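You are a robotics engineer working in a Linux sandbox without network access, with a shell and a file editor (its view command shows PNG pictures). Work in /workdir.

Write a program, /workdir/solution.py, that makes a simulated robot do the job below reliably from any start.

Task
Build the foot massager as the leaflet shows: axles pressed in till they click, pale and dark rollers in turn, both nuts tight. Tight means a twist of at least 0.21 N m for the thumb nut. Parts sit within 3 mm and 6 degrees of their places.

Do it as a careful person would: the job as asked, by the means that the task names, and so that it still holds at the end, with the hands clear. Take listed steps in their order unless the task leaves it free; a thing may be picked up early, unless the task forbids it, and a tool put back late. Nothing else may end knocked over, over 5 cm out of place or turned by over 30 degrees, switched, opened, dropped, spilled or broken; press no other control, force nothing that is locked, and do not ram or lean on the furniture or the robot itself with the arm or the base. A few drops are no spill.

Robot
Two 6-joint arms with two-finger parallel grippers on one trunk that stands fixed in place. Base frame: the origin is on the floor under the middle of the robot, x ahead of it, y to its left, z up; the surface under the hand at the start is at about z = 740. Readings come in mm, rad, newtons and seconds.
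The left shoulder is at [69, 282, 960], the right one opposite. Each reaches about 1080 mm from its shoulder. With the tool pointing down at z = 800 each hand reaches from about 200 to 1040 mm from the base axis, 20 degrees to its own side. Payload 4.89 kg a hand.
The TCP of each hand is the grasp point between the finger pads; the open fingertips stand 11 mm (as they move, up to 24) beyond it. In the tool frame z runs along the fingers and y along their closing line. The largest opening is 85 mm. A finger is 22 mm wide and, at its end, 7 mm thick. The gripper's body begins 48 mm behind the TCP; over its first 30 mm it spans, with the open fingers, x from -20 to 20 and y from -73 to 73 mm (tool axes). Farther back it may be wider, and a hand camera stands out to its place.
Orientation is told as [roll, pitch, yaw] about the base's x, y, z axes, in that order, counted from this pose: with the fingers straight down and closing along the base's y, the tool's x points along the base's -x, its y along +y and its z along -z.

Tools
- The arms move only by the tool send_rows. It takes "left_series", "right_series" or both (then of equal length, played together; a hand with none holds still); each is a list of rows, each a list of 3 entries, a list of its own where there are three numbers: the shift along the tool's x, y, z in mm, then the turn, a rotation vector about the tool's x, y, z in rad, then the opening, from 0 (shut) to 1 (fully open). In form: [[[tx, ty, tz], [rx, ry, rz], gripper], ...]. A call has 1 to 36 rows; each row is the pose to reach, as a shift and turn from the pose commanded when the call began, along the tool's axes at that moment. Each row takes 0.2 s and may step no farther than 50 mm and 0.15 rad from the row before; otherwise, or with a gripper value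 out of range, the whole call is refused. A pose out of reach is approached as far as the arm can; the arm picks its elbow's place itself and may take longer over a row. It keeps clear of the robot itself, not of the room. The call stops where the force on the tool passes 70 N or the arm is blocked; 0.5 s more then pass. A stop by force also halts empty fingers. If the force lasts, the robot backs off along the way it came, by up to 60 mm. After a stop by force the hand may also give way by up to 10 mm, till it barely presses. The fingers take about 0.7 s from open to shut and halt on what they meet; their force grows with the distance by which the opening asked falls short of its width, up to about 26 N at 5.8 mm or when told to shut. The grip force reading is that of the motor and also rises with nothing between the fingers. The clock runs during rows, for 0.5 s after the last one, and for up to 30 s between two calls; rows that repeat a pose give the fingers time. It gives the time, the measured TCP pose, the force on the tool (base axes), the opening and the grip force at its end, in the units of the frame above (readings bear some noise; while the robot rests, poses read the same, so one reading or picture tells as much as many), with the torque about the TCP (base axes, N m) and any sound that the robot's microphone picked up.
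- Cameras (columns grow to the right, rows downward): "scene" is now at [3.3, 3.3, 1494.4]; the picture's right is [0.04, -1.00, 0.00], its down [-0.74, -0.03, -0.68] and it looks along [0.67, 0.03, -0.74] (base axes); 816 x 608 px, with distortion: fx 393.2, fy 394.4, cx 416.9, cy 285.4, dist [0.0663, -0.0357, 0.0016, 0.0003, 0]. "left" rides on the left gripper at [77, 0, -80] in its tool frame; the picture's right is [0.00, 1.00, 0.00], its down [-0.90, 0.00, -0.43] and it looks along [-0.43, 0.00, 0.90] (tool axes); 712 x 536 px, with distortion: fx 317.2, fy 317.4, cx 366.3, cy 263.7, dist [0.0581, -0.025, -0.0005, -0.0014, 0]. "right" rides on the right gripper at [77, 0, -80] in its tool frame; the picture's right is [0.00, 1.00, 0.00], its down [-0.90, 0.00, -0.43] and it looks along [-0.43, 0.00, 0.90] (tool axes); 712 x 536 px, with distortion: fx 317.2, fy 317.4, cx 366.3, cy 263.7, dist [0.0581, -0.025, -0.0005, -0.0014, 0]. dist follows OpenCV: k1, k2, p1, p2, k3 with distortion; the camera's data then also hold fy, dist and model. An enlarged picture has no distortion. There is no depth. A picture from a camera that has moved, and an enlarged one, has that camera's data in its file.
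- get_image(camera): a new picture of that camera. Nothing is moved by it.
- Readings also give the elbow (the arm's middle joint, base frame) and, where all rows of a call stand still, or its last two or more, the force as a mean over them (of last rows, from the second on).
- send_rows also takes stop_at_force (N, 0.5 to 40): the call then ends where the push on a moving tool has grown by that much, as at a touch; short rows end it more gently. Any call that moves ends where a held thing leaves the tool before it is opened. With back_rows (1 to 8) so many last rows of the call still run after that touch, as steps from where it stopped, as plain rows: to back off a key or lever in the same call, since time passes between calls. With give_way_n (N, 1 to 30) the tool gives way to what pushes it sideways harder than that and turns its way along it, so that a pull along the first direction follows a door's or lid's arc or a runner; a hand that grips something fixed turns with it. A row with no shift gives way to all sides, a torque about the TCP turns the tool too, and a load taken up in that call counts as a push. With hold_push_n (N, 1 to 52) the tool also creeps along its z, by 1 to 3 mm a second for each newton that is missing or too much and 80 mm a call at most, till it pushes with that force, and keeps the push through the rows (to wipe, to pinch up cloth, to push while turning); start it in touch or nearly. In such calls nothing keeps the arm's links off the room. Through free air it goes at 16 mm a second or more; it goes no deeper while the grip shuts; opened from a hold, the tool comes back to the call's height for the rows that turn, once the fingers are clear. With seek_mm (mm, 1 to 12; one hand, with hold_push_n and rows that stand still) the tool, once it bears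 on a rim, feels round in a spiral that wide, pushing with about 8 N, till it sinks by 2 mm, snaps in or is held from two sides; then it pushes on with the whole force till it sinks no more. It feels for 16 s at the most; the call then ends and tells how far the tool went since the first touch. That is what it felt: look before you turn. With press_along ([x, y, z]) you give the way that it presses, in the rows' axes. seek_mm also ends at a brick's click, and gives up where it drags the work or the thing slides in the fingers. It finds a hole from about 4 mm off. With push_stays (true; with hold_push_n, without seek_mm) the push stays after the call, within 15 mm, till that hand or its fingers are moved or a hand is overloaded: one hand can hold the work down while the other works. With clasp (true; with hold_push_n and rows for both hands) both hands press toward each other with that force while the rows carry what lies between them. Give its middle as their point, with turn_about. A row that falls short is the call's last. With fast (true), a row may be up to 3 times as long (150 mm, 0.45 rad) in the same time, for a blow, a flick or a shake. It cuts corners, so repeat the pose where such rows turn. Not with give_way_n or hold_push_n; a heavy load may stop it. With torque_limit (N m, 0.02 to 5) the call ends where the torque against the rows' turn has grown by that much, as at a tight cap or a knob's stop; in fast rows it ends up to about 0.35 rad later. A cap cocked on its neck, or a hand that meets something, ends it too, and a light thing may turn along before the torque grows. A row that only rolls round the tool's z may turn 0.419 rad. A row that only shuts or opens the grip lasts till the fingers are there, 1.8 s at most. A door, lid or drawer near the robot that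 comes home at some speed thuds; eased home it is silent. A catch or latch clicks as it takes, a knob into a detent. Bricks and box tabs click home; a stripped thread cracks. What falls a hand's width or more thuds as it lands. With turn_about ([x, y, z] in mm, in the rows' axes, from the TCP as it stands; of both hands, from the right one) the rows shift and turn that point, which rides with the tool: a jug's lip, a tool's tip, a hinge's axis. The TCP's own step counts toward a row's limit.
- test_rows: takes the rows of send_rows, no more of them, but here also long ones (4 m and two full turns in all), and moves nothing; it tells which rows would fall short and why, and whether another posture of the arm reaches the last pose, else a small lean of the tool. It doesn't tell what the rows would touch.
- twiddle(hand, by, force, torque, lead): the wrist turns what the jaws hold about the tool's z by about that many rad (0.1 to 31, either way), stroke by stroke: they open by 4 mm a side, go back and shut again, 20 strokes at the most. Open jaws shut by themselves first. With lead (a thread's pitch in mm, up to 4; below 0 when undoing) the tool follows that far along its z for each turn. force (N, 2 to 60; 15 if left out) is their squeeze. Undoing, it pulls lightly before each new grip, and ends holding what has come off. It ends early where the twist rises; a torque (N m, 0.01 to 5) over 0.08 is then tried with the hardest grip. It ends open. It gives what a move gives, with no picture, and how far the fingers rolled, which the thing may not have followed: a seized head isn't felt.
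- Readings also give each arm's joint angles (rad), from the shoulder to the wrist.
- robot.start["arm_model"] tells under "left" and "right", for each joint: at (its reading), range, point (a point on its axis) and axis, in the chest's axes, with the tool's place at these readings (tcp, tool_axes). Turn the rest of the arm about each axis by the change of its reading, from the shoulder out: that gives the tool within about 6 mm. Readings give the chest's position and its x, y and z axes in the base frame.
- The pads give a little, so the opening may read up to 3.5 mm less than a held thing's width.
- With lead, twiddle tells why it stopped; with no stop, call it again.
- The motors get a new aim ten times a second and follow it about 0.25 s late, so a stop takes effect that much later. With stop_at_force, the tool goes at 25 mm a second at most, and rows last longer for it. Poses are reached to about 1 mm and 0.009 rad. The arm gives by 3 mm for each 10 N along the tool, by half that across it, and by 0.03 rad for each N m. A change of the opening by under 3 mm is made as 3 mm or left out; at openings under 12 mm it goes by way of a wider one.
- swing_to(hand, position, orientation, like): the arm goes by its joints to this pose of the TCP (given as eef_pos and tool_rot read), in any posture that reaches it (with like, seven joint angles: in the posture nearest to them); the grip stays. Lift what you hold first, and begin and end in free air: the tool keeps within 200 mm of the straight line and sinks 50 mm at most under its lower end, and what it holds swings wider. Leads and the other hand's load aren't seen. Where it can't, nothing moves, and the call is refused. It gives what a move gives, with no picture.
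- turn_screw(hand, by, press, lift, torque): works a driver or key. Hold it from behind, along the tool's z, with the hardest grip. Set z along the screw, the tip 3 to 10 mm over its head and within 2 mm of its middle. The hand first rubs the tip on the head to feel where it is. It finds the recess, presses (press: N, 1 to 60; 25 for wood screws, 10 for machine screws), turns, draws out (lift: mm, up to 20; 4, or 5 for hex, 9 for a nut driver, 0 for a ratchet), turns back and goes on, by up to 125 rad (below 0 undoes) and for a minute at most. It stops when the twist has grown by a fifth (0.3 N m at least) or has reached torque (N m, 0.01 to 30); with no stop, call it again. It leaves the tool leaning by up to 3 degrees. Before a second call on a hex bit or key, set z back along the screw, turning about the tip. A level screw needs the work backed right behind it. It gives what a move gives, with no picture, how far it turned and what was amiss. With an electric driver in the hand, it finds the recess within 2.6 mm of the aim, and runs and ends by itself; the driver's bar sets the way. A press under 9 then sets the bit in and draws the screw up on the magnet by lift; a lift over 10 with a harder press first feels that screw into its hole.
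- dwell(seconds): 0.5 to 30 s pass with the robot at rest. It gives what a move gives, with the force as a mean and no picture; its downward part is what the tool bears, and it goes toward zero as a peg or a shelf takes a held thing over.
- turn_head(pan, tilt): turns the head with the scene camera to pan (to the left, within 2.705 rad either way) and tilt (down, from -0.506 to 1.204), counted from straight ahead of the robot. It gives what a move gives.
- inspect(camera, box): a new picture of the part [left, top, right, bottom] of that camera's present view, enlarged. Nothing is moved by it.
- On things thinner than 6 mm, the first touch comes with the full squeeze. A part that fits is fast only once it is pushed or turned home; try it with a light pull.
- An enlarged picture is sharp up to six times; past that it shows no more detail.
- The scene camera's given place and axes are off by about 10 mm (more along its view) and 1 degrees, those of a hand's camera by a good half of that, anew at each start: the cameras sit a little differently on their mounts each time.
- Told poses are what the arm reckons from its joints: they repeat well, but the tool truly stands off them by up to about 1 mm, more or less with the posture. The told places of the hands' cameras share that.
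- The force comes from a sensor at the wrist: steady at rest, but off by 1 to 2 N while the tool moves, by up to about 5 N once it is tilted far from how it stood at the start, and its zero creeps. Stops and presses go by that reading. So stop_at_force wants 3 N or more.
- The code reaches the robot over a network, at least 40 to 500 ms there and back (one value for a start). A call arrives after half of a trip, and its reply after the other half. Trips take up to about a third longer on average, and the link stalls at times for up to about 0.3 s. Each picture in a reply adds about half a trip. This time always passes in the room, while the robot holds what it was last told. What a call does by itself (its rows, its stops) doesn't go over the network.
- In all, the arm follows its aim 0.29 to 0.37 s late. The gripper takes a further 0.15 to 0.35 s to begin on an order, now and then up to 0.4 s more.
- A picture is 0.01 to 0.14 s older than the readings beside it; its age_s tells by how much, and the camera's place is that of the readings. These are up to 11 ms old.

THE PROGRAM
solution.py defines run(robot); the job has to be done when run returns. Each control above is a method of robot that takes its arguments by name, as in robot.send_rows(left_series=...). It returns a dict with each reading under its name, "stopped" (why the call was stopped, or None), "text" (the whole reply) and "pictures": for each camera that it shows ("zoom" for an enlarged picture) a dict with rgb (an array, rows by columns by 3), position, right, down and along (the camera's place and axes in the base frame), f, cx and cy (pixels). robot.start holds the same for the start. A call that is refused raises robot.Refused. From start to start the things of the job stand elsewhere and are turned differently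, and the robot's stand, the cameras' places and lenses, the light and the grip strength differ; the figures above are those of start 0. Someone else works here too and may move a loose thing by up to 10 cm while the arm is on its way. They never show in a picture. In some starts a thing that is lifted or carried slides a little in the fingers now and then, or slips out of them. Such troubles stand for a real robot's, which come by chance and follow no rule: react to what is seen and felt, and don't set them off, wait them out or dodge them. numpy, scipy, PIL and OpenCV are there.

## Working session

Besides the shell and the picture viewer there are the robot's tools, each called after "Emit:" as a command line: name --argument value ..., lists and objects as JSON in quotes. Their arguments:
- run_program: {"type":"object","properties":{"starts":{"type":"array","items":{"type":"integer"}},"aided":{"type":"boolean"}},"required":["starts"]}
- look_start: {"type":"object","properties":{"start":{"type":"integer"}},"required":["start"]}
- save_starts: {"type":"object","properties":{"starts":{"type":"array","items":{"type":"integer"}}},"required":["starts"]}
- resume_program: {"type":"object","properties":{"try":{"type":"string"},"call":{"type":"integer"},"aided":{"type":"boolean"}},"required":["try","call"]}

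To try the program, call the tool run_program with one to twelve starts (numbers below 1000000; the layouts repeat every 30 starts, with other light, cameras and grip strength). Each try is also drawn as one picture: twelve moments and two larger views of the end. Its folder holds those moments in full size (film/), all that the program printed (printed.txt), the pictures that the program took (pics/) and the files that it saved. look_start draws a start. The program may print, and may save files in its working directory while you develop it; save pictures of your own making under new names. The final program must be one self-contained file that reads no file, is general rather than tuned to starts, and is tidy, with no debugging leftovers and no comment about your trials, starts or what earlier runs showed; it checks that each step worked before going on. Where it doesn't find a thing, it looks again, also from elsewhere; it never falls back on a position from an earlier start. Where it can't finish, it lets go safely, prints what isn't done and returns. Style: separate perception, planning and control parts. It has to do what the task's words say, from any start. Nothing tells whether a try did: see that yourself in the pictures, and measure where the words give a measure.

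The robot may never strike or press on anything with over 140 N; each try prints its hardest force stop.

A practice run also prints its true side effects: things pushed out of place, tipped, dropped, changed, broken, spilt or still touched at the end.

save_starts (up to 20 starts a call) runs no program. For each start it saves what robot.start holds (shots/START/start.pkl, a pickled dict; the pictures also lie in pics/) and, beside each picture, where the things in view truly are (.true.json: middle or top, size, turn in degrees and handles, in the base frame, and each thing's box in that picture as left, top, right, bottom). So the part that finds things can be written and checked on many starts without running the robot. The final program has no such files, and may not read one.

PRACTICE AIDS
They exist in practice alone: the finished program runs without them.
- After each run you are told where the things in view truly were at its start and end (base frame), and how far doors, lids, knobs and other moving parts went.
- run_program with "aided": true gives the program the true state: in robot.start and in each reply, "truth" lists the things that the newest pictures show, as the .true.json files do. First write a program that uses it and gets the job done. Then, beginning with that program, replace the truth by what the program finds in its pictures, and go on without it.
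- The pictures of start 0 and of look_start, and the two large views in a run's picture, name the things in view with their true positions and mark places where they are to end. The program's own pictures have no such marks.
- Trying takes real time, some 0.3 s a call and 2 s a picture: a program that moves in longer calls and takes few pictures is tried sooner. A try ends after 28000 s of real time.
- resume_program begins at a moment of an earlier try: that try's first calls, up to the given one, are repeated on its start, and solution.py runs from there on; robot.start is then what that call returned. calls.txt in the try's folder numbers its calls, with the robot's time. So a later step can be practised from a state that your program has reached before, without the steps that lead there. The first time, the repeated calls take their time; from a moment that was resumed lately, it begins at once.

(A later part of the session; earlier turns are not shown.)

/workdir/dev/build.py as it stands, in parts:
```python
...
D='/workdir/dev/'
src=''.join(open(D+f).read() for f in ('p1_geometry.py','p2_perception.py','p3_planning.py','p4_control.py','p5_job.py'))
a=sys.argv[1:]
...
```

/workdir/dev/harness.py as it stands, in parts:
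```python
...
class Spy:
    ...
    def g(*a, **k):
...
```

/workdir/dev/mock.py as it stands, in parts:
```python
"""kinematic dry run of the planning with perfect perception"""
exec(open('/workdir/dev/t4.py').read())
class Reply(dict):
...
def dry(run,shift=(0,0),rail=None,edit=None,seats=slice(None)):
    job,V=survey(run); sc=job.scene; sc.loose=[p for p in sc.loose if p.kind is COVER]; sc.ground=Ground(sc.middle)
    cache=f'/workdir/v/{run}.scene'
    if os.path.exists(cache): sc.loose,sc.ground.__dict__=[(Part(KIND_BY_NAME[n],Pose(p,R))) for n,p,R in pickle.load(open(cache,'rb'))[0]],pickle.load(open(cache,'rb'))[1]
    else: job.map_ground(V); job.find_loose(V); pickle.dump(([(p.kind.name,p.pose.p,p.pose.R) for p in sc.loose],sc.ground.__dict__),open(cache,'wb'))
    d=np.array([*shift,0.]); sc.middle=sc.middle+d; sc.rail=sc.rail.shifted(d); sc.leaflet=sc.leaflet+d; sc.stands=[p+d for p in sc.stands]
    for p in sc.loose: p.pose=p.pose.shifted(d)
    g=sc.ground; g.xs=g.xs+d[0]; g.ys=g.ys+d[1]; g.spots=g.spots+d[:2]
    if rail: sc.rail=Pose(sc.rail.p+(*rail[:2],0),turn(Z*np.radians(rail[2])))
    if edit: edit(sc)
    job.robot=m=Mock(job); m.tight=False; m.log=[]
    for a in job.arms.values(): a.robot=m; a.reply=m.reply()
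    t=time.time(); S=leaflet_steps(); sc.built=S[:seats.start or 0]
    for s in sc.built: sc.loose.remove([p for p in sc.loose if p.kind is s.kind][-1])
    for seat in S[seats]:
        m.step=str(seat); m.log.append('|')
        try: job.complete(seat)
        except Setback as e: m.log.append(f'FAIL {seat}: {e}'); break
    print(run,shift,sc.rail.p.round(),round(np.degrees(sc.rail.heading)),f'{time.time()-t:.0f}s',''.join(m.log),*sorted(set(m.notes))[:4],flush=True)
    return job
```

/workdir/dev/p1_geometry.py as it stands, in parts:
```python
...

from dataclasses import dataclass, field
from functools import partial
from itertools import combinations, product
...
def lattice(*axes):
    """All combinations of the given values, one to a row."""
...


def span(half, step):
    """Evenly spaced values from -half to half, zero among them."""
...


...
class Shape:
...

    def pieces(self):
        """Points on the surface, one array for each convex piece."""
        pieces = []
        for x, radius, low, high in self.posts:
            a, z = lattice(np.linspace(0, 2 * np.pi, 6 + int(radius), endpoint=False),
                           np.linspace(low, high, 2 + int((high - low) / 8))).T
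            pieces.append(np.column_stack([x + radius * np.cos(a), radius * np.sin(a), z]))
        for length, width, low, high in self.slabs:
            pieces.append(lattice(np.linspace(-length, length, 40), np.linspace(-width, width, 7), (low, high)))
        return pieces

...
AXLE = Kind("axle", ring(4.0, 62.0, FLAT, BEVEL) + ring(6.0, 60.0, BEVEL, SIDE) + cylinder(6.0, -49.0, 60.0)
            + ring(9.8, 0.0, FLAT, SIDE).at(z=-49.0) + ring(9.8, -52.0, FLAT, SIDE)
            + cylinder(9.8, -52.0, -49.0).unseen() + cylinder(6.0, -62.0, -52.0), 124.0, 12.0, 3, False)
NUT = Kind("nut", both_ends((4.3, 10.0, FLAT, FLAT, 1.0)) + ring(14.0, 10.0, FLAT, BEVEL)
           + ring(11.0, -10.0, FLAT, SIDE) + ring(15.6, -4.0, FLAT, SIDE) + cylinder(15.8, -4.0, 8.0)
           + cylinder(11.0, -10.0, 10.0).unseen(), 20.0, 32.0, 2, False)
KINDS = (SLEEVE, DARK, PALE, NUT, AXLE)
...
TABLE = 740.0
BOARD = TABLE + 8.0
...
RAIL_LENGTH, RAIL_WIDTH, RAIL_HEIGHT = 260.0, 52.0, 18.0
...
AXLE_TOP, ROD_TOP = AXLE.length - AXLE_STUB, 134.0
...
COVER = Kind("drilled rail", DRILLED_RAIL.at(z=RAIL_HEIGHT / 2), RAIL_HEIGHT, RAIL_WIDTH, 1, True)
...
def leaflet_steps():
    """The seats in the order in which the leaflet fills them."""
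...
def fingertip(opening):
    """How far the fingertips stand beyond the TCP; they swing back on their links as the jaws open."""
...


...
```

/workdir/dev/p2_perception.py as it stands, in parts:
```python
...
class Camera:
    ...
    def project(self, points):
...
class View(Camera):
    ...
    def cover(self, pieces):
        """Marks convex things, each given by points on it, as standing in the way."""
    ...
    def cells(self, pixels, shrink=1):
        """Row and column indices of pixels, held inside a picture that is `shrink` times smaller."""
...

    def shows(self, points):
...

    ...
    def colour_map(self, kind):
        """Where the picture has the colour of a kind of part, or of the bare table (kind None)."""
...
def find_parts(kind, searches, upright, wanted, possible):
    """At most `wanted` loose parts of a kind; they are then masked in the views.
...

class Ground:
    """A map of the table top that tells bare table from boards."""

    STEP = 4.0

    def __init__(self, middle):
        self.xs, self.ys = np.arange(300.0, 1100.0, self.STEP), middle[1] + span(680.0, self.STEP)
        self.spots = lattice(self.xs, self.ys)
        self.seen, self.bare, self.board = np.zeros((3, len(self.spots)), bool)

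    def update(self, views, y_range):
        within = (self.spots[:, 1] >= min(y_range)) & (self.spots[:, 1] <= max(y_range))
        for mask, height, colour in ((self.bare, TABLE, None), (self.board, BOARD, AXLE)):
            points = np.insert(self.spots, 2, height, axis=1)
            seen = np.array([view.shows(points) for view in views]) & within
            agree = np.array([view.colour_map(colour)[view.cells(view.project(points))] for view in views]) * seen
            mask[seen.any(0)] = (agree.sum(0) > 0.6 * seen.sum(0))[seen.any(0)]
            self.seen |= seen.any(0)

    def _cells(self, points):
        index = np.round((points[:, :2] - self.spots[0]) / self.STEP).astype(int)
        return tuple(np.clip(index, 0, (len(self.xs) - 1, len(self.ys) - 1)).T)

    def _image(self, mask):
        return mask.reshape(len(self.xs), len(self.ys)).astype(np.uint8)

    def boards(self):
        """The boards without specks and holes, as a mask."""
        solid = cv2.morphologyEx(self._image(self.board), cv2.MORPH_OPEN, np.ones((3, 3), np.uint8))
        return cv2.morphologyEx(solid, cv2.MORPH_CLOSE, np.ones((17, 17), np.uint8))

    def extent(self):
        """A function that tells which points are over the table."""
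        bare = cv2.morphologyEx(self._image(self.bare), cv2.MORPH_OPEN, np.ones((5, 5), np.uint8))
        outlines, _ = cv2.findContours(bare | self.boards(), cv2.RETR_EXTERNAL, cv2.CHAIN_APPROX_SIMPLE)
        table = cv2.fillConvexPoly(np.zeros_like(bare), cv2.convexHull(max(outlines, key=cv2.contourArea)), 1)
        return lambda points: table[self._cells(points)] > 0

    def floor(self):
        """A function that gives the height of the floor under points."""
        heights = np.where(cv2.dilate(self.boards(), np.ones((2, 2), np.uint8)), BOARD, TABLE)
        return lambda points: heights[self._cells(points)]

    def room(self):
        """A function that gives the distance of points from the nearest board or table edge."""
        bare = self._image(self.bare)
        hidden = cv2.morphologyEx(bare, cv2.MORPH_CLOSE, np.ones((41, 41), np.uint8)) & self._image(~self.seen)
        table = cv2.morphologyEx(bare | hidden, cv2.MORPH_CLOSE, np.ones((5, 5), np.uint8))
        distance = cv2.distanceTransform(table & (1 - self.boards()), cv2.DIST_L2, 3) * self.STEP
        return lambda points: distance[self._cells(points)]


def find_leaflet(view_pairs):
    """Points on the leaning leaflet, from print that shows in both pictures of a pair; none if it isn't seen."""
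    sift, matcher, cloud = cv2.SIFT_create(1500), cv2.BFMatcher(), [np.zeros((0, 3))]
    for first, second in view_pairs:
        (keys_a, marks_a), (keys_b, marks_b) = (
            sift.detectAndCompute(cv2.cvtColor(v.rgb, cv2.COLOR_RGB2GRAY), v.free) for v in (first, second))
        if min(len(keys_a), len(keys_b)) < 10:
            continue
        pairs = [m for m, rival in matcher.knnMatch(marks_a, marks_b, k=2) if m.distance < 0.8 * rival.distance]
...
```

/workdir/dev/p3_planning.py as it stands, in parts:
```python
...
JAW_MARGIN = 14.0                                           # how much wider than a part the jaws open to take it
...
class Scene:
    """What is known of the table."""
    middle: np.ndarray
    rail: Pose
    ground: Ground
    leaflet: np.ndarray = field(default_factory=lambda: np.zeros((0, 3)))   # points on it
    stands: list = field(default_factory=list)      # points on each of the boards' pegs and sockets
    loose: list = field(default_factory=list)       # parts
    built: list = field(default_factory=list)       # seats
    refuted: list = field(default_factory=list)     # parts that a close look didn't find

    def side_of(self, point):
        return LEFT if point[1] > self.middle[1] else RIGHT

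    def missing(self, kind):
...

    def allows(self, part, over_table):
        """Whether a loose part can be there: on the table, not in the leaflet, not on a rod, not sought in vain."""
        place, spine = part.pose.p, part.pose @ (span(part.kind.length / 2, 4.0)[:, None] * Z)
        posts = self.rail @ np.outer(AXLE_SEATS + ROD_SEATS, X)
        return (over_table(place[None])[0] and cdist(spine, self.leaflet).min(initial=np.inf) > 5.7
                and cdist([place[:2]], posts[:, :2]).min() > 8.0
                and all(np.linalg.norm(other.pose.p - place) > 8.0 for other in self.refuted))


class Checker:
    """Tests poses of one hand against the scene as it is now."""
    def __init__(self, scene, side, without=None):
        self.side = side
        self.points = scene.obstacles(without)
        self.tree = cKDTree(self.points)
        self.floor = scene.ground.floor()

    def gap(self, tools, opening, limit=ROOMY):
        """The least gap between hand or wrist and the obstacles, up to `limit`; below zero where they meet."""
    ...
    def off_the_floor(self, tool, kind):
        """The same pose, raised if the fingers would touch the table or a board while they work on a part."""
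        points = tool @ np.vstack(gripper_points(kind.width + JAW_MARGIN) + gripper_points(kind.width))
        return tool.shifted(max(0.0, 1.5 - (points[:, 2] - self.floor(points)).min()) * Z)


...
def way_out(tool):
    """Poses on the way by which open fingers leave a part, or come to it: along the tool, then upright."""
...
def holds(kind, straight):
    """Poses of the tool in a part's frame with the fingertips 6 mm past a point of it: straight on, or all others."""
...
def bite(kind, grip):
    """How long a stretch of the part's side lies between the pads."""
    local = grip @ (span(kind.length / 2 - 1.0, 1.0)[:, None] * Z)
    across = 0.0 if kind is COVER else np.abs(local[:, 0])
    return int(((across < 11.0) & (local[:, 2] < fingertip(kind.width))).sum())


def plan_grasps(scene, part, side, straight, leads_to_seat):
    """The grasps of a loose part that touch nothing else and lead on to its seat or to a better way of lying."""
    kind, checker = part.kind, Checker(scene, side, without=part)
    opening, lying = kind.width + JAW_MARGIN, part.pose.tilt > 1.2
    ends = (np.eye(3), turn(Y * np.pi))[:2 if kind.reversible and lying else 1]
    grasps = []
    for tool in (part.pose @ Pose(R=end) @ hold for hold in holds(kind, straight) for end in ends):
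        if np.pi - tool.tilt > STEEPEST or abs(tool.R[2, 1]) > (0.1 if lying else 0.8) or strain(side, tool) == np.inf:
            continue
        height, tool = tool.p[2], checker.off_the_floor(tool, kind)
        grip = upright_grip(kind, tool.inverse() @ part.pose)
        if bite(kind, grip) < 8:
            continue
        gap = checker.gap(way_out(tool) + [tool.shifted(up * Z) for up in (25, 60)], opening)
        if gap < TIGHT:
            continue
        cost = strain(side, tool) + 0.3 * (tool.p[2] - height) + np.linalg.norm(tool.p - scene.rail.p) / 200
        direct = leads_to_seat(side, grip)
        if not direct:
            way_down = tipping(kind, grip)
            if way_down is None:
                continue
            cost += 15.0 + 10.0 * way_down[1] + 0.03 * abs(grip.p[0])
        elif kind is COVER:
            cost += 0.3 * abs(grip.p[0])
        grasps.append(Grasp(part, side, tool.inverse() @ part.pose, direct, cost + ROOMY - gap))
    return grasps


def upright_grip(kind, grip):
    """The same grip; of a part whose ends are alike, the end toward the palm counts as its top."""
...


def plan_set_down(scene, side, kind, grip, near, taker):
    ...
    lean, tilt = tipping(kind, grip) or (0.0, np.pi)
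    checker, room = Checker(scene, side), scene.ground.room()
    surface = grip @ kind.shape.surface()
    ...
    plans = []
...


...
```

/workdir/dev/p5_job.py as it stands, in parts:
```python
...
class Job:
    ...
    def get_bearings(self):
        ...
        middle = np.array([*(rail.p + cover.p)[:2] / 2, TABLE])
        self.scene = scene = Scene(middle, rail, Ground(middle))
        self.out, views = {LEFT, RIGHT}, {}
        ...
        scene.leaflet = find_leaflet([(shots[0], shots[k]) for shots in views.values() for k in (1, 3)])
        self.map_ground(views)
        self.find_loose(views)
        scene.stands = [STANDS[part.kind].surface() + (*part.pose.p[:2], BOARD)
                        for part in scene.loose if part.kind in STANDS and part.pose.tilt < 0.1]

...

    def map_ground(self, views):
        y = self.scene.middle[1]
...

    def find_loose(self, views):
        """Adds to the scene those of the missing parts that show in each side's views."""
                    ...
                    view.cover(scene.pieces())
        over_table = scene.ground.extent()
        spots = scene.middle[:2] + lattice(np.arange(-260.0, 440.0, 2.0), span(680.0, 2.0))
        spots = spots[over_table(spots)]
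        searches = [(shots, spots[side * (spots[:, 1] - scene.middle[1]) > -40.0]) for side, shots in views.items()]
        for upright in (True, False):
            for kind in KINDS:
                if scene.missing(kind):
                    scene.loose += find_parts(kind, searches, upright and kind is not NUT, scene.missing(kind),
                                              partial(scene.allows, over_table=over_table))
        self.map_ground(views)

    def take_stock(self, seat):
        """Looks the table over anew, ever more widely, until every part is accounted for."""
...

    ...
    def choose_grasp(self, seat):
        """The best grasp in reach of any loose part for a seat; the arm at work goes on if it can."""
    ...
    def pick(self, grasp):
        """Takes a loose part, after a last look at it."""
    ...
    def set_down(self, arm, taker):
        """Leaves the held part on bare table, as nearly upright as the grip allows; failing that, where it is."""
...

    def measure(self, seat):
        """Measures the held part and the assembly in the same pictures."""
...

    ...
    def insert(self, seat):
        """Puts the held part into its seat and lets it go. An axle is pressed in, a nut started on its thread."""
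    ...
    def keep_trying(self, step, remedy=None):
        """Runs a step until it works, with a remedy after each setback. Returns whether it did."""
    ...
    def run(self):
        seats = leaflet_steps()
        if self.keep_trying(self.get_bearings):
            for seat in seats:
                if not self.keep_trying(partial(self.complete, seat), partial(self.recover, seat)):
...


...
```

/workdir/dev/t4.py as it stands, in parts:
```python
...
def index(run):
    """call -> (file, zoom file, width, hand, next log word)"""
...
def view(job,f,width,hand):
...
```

```bash
cd /workdir; cat > dev/ed.py <<'EOF'
def sub(f,a,b):
    s=open(f).read(); assert s.count(a)==1,(f,a,s.count(a)); open(f,'w').write(s.replace(a,b))
def block(f,start,end,new):
    s=open(f).read(); i=s.index(start); j=s.index(end,i) if end else len(s); open(f,'w').write(s[:i]+new+s[j:])
P1,P2,P3,P4,P5=['/workdir/dev/'+f for f in ('p1_geometry.py','p2_perception.py','p3_planning.py','p4_control.py','p5_job.py')]
EOF
python3 - <<'EOF'
exec(open('/workdir/dev/ed.py').read())
block(P2,'class Ground:','    def _cells','''class Ground:
    """A map of the table top that tells bare table from boards."""

    STEP = 4.0

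    def __init__(self, middle, views):
        self.xs, self.ys = np.arange(300.0, 1100.0, self.STEP), middle[1] + span(680.0, self.STEP)
        self.spots = lattice(self.xs, self.ys)
        self.seen, self.bare, self.board = np.zeros((3, len(self.spots)), bool)
        grey = cv2.morphologyEx(self._image(self._poll(views, TABLE, None)[1]), cv2.MORPH_OPEN, np.ones((5, 5)))
        patches, _ = cv2.findContours(grey, cv2.RETR_EXTERNAL, cv2.CHAIN_APPROX_SIMPLE)
        corners = np.vstack([patch for patch in patches if cv2.contourArea(patch) > 0.1 * grey.sum()])
        self.table = cv2.fillConvexPoly(np.zeros_like(grey), cv2.convexHull(corners), 1)

    def _poll(self, views, height, kind):
        """Which spots show in any of the views, and which have a kind's colour in most of those that show them."""
        points = np.insert(self.spots, 2, height, axis=1)
        seen = np.array([view.shows(points) for view in views])
        agree = np.array([view.colour_map(kind)[view.cells(view.project(points))] for view in views]) * seen
        return seen.any(0), agree.sum(0) > 0.6 * seen.sum(0)

    def update(self, views, y_range):
        within = (self.spots[:, 1] >= min(y_range)) & (self.spots[:, 1] <= max(y_range))
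        for mask, height, kind in ((self.bare, TABLE, None), (self.board, BOARD, AXLE)):
            seen, agree = self._poll(views, height, kind)
            mask[seen & within] = agree[seen & within]
            self.seen |= seen & within

    def contains(self, points):
        return self.table[self._cells(points)] > 0

''')
block(P2,'    def extent(self):','    def floor(self):','')
sub(P3,'''    ground: Ground
''','''    ground: Ground = None
''')
sub(P3,'def allows(self, part, over_table):','def allows(self, part):')
sub(P3,'return (over_table(place[None])[0] and','return (self.ground.contains(place[None])[0] and')
sub(P3,'''    def pieces(self):''','''    def stacked(self):
        """The scene as it will be, at the least, once the rollers and sleeves are on."""
        return replace(self, built=self.built + [seat for seat in leaflet_steps() if seat.z < AXLE_TOP - 15.0])

    def pieces(self):''')
sub(P3,"if seat.z < AXLE_TOP - 15.0])","if seat.kind not in (COVER, NUT)])")
sub(P3,'''        return replace(self, built=self.built + [seat for seat in leaflet_steps() if seat.kind not in (COVER, NUT)])
''','''        seats = [seat for seat in leaflet_steps() if seat in self.built or seat.kind not in (COVER, NUT)]
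        return replace(self, built=seats)
''')
sub(P1,'from dataclasses import dataclass, field\n','from dataclasses import dataclass, field, replace\n')
sub(P3,'''        self.floor = scene.ground.floor()
''','''        self.ground = scene.ground
''')
sub(P3,"self.floor(points)).min())","self.ground.floor(points)).min())")
sub(P2,'''    def floor(self):
        """A function that gives the height of the floor under points."""
        heights = np.where(cv2.dilate(self.boards(), np.ones((2, 2), np.uint8)), BOARD, TABLE)
        return lambda points: heights[self._cells(points)]
''','''    def floor(self, points):
        """The height of the floor under points."""
        return np.where(self.boards[self._cells(points)], BOARD, TABLE)
''')
block(P2,'    def boards(self):','    def floor(self','')
block(P2,'    def room(self):','def find_leaflet','''    def room(self, points):
        """The distance of points from the nearest board or table edge."""
        return self.distance[self._cells(points)]


''')
sub(P2,'''            self.seen |= seen & within

''','''            self.seen |= seen & within
        self.boards = cv2.dilate(closed(opened(self._image(self.board), 3), 17), np.ones((2, 2)))
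        bare = self._image(self.bare)
        clear = closed(bare | (closed(bare, 41) & self._image(~self.seen)), 5) & (1 - self.boards)
        self.distance = cv2.distanceTransform(clear, cv2.DIST_L2, 3) * self.STEP

''')
sub(P2,'''        grey = cv2.morphologyEx(self._image(self._poll(views, TABLE, None)[1]), cv2.MORPH_OPEN, np.ones((5, 5)))
''','''        self.boards = self.distance = self._image(self.seen)
        grey = opened(self._image(self._poll(views, TABLE, None)[1]), 5)
''')
sub(P2,'''class Ground:''','''def opened(mask, size):
    return cv2.morphologyEx(mask, cv2.MORPH_OPEN, np.ones((size, size)))


def closed(mask, size):
    return cv2.morphologyEx(mask, cv2.MORPH_CLOSE, np.ones((size, size)))


class Ground:''')
sub(P3,"checker, room = Checker(scene, side), scene.ground.room()","checker, room = Checker(scene.stacked(), side), scene.ground.room")
sub(P3,'''    across = 0.0 if kind is COVER else np.abs(local[:, 0])
    return int(((across < 11.0) & (local[:, 2] < fingertip(kind.width))).sum())
''','''    return int(((np.abs(local[:, 0]) < 11.0) & (local[:, 2] < fingertip(kind.width))).sum())
''')
sub(P3,"        if bite(kind, grip) < 8:","        if kind is not COVER and bite(kind, grip) < 8:")
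sub(P3,'''def upright_grip(''','''def too_close(scene, cover, side):
    """Whether the drilled rail lies where the stack of rollers will leave no room for a hand to take it."""
    checker = Checker(replace(scene.stacked(), loose=[]), side)
    gaps = [checker.gap(way_out(cover.pose @ hold), RAIL_WIDTH + JAW_MARGIN) for hold in holds(COVER, straight=True)]
    return max(gaps) < 5.0


def upright_grip(''')
sub(P5,"Scene(middle, rail, Ground(middle))","Scene(middle, rail)")
sub(P5,"        self.map_ground(views)\n        self.find_loose(views)\n","        scene.ground = Ground(middle, sum(views.values(), []))\n        self.find_loose(views)\n")
block(P5,'    def map_ground','    def find_loose','')
block(P5,'        over_table = scene.ground.extent()','    def take_stock','''        spots = scene.middle[:2] + lattice(np.arange(-260.0, 440.0, 2.0), span(680.0, 2.0))
        spots, y = spots[scene.ground.contains(spots)], scene.middle[1]
        searches = [(shots, spots[side * (spots[:, 1] - y) > -40.0]) for side, shots in views.items()]
        for upright, kind in product((True, False), KINDS):
            if scene.missing(kind):
                wanted = scene.missing(kind)
                scene.loose += find_parts(kind, searches, upright and kind is not NUT, wanted, scene.allows)
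        for side, shots in views.items():
            scene.ground.update(shots, (y, y + 700.0 * side))

''')
sub(P5,'''    def measure(self, seat):''','''    def make_room(self, seat):
        """Lays the drilled rail aside if it would be hard to get at later."""
        if any(part.kind is COVER and too_close(self.scene, part, self.working.side) for part in self.scene.loose):
            self.pick(self.choose_grasp(seat))
            self.set_down(self.working, self.working.side)

    def measure(self, seat):''')
sub(P5,'''        if self.keep_trying(self.get_bearings):
''','''        cover = next(seat for seat in seats if seat.kind is COVER)
        if self.keep_trying(self.get_bearings):
            self.keep_trying(partial(self.make_room, cover), partial(self.recover, cover))
''')
M='/workdir/dev/mock.py'
sub(M,"sc.ground=Ground(sc.middle)","sc.ground=Ground(sc.middle,sum(V.values(),[]))")
sub(M,"job.map_ground(V); ","")
sub(M,"    for seat in S[seats]:\n","    m.step='room'\n    if not seats.start: job.make_room(S[17])\n    for seat in S[seats]:\n")
EOF
rm v/*.scene; python3 dev/build.py; cat > dev/x.py <<'EOF'
exec(open('/workdir/dev/mock.py').read())
for run in sys.argv[1:]:
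    job=dry(run); g=job.scene.ground
    cv2.imwrite(f'/workdir/v/g_{run}.png',np.dstack([g.table*90+g.boards*100,np.clip(g.distance*3,0,255),g.boards*200]).astype(np.uint8)[::-1,::-1])
EOF
(python3 dev/x.py 016_start1 016_start3 016_start4 015_start0 > v/o1.txt 2>&1 &  python3 dev/x.py 015_start9 015_start2 016_start5  > v/o2.txt 2>&1; wait); cat v/o1.txt v/o2.txt; python3 -c "
import cv2,glob,numpy as np
I=[cv2.imread(f) for f in sorted(glob.glob('/workdir/v/g_*.png'))]; I.append(I[0]*0); cv2.imwrite('/workdir/v/a.png',np.vstack([np.hstack(I[:4]),np.hstack(I[4:])]))"
```

```text
016_start1 (0, 0) [671. 132. 757.] 87 82s |L|L|L|L|L|L|L|L|L|R|R|R|R|R|R|R|L|R|R|Rv[531, 37]L
016_start3 (0, 0) [671.  29. 757.] 69 71s |L|L|L|L|L|L|L|L|L|R|R|R|R|R|R|R|R|R|R|R
016_start4 (0, 0) [694. -68. 758.] 120 69s |L|L|L|L|L|L|L|L|L|R|R|R|R|R|R|R|R|L|R|R
015_start0 (0, 0) [658.  13. 758.] 89 68s |L|L|L|L|L|L|L|L|L|R|R|R|R|R|R|R|R|L|R|R
015_start9 (0, 0) [647.  27. 757.] 89 77s Rv[546, 12]|L|L|L|L|L|L|L|L|L|R|R|R|R|R|R|R|R|R|R|R
015_start2 (0, 0) [772. -59. 758.] 120 86s |L-20|L|L|L|L|L|R|R|R|R|R|R|Lv[691, -106]R|L|L|R|R|R|R|R-90v[841, -486]R-45v[841, -546]R
016_start5 (0, 0) [699.  21. 756.] 110 61s |L|L|L|L|L|L|L|L|L|R|R|R|R|R|R|R|R|L|R|R
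```

View /workdir/v/a.png

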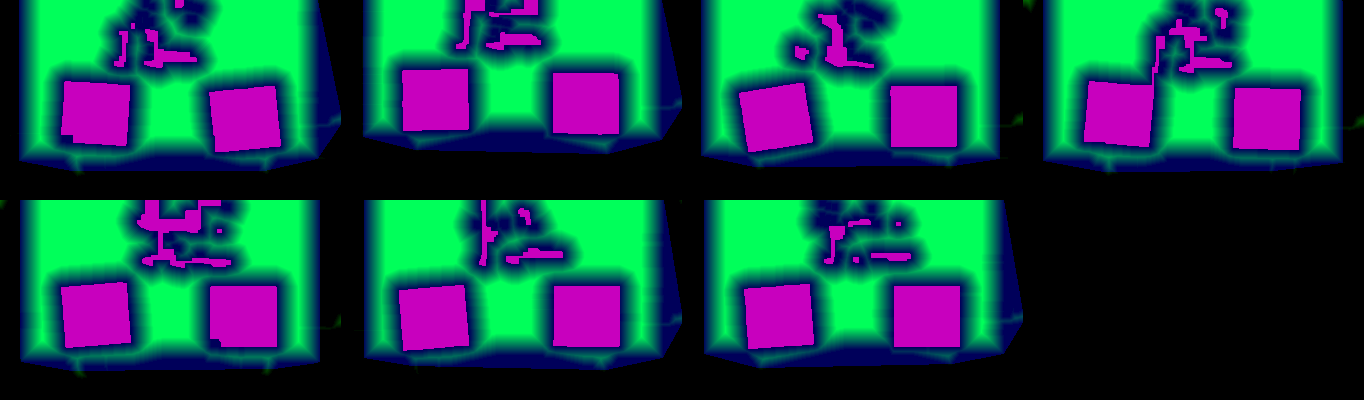

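```bash
cd /workdir; ls; ls dev; wc -l dev/p[1-5]*.py; cat dev/build.py; cat dev/m3.py; cat dev/w1.py
```

```text
__pycache__
ana1.py
ana2.py
ana3.py
ana4.py
ana5.py
ana6.py
corr0.pkl
corr_r0.npy
dev
montage.py
pics
runs
shots
show.py
solution.py
start0
v
__pycache__
bak1
build.py
ed.py
harness.py
m1.py
m2.py
m3.py
mock.py
p1_geometry.py
p2_perception.py
p3_planning.py
p4_control.py
p5_job.py
survey.py
t1.py
t2.py
t3.py
t4.py
tmp.py
w1.py
x.py
  388 dev/p1_geometry.py
  594 dev/p2_perception.py
  359 dev/p3_planning.py
  173 dev/p4_control.py
  422 dev/p5_job.py
 1936 total
"""build.py [final | TRY CALL] [extra.py]"""
import sys
D='/workdir/dev/'
src=''.join(open(D+f).read() for f in ('p1_geometry.py','p2_perception.py','p3_planning.py','p4_control.py','p5_job.py'))
a=sys.argv[1:]
if a[:1]!=['final']:
    extra=open(a.pop()).read() if a and a[-1].endswith('.py') else 'def main(job): job.run()\n'
    src+=open(D+'harness.py').read()+f'RESUME = {(a[0],int(a[1])) if a else None}\n'+extra
compile(src,'solution.py','exec')
open('/workdir/solution.py','w').write(src)
# fault injection: FAULTS[start key] = [(kind name, nth carry of that kind, share of the way)]
ATTEMPTS = 7
import collections
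CARRIES = collections.Counter(); DUE = []
_pick = Job.pick
def _pick2(s, grasp):
    _pick(s, grasp); name = grasp.part.kind.name; CARRIES[name] += 1
    DUE[:] = [f for f in FAULTS if f[:2] == (name, CARRIES[name])]
Job.pick = _pick2
_travel = Job.travel
def _travel2(s, arm, goal, opening=None):
    if arm.held and DUE:
        share = DUE.pop()[2]; corners = s.way_to(arm, goal)
        corners.insert(0, arm.aim.shifted(np.clip(corners[0].p[2] - arm.aim.p[2], 0.0, 14.0) * Z))
        path = arm._path(corners); k = max(1, int(share * len(path)))
        arm._follow(path[:k]); log('== INJECT drop', arm.held.kind.name, (arm.aim @ arm.held.pose).p)
        arm.set_jaws(arm.held.kind.width + 8); arm.move(arm.aim.shifted(40 * Z)); arm.set_jaws(0.0); arm.check_hold()
    return _travel(s, arm, goal, opening)
Job.travel = _travel2
def main(job):
    global FAULTS
    start = int(os.getcwd().split('start')[-1].split('/')[0]) if 'start' in os.getcwd() else -1
    FAULTS = PLAN.get(start, []); log('== faults', os.getcwd(), FAULTS)
    job.run()
PLAN = {3: [('axle', 2, 0.5), ('pale roller', 3, 0.6), ('sleeve', 1, 0.4)], 5: [('axle', 3, 0.2), ('dark roller', 2, 0.3), ('sleeve', 2, 0.7), ('drilled rail', 1, 0.15)]}
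```

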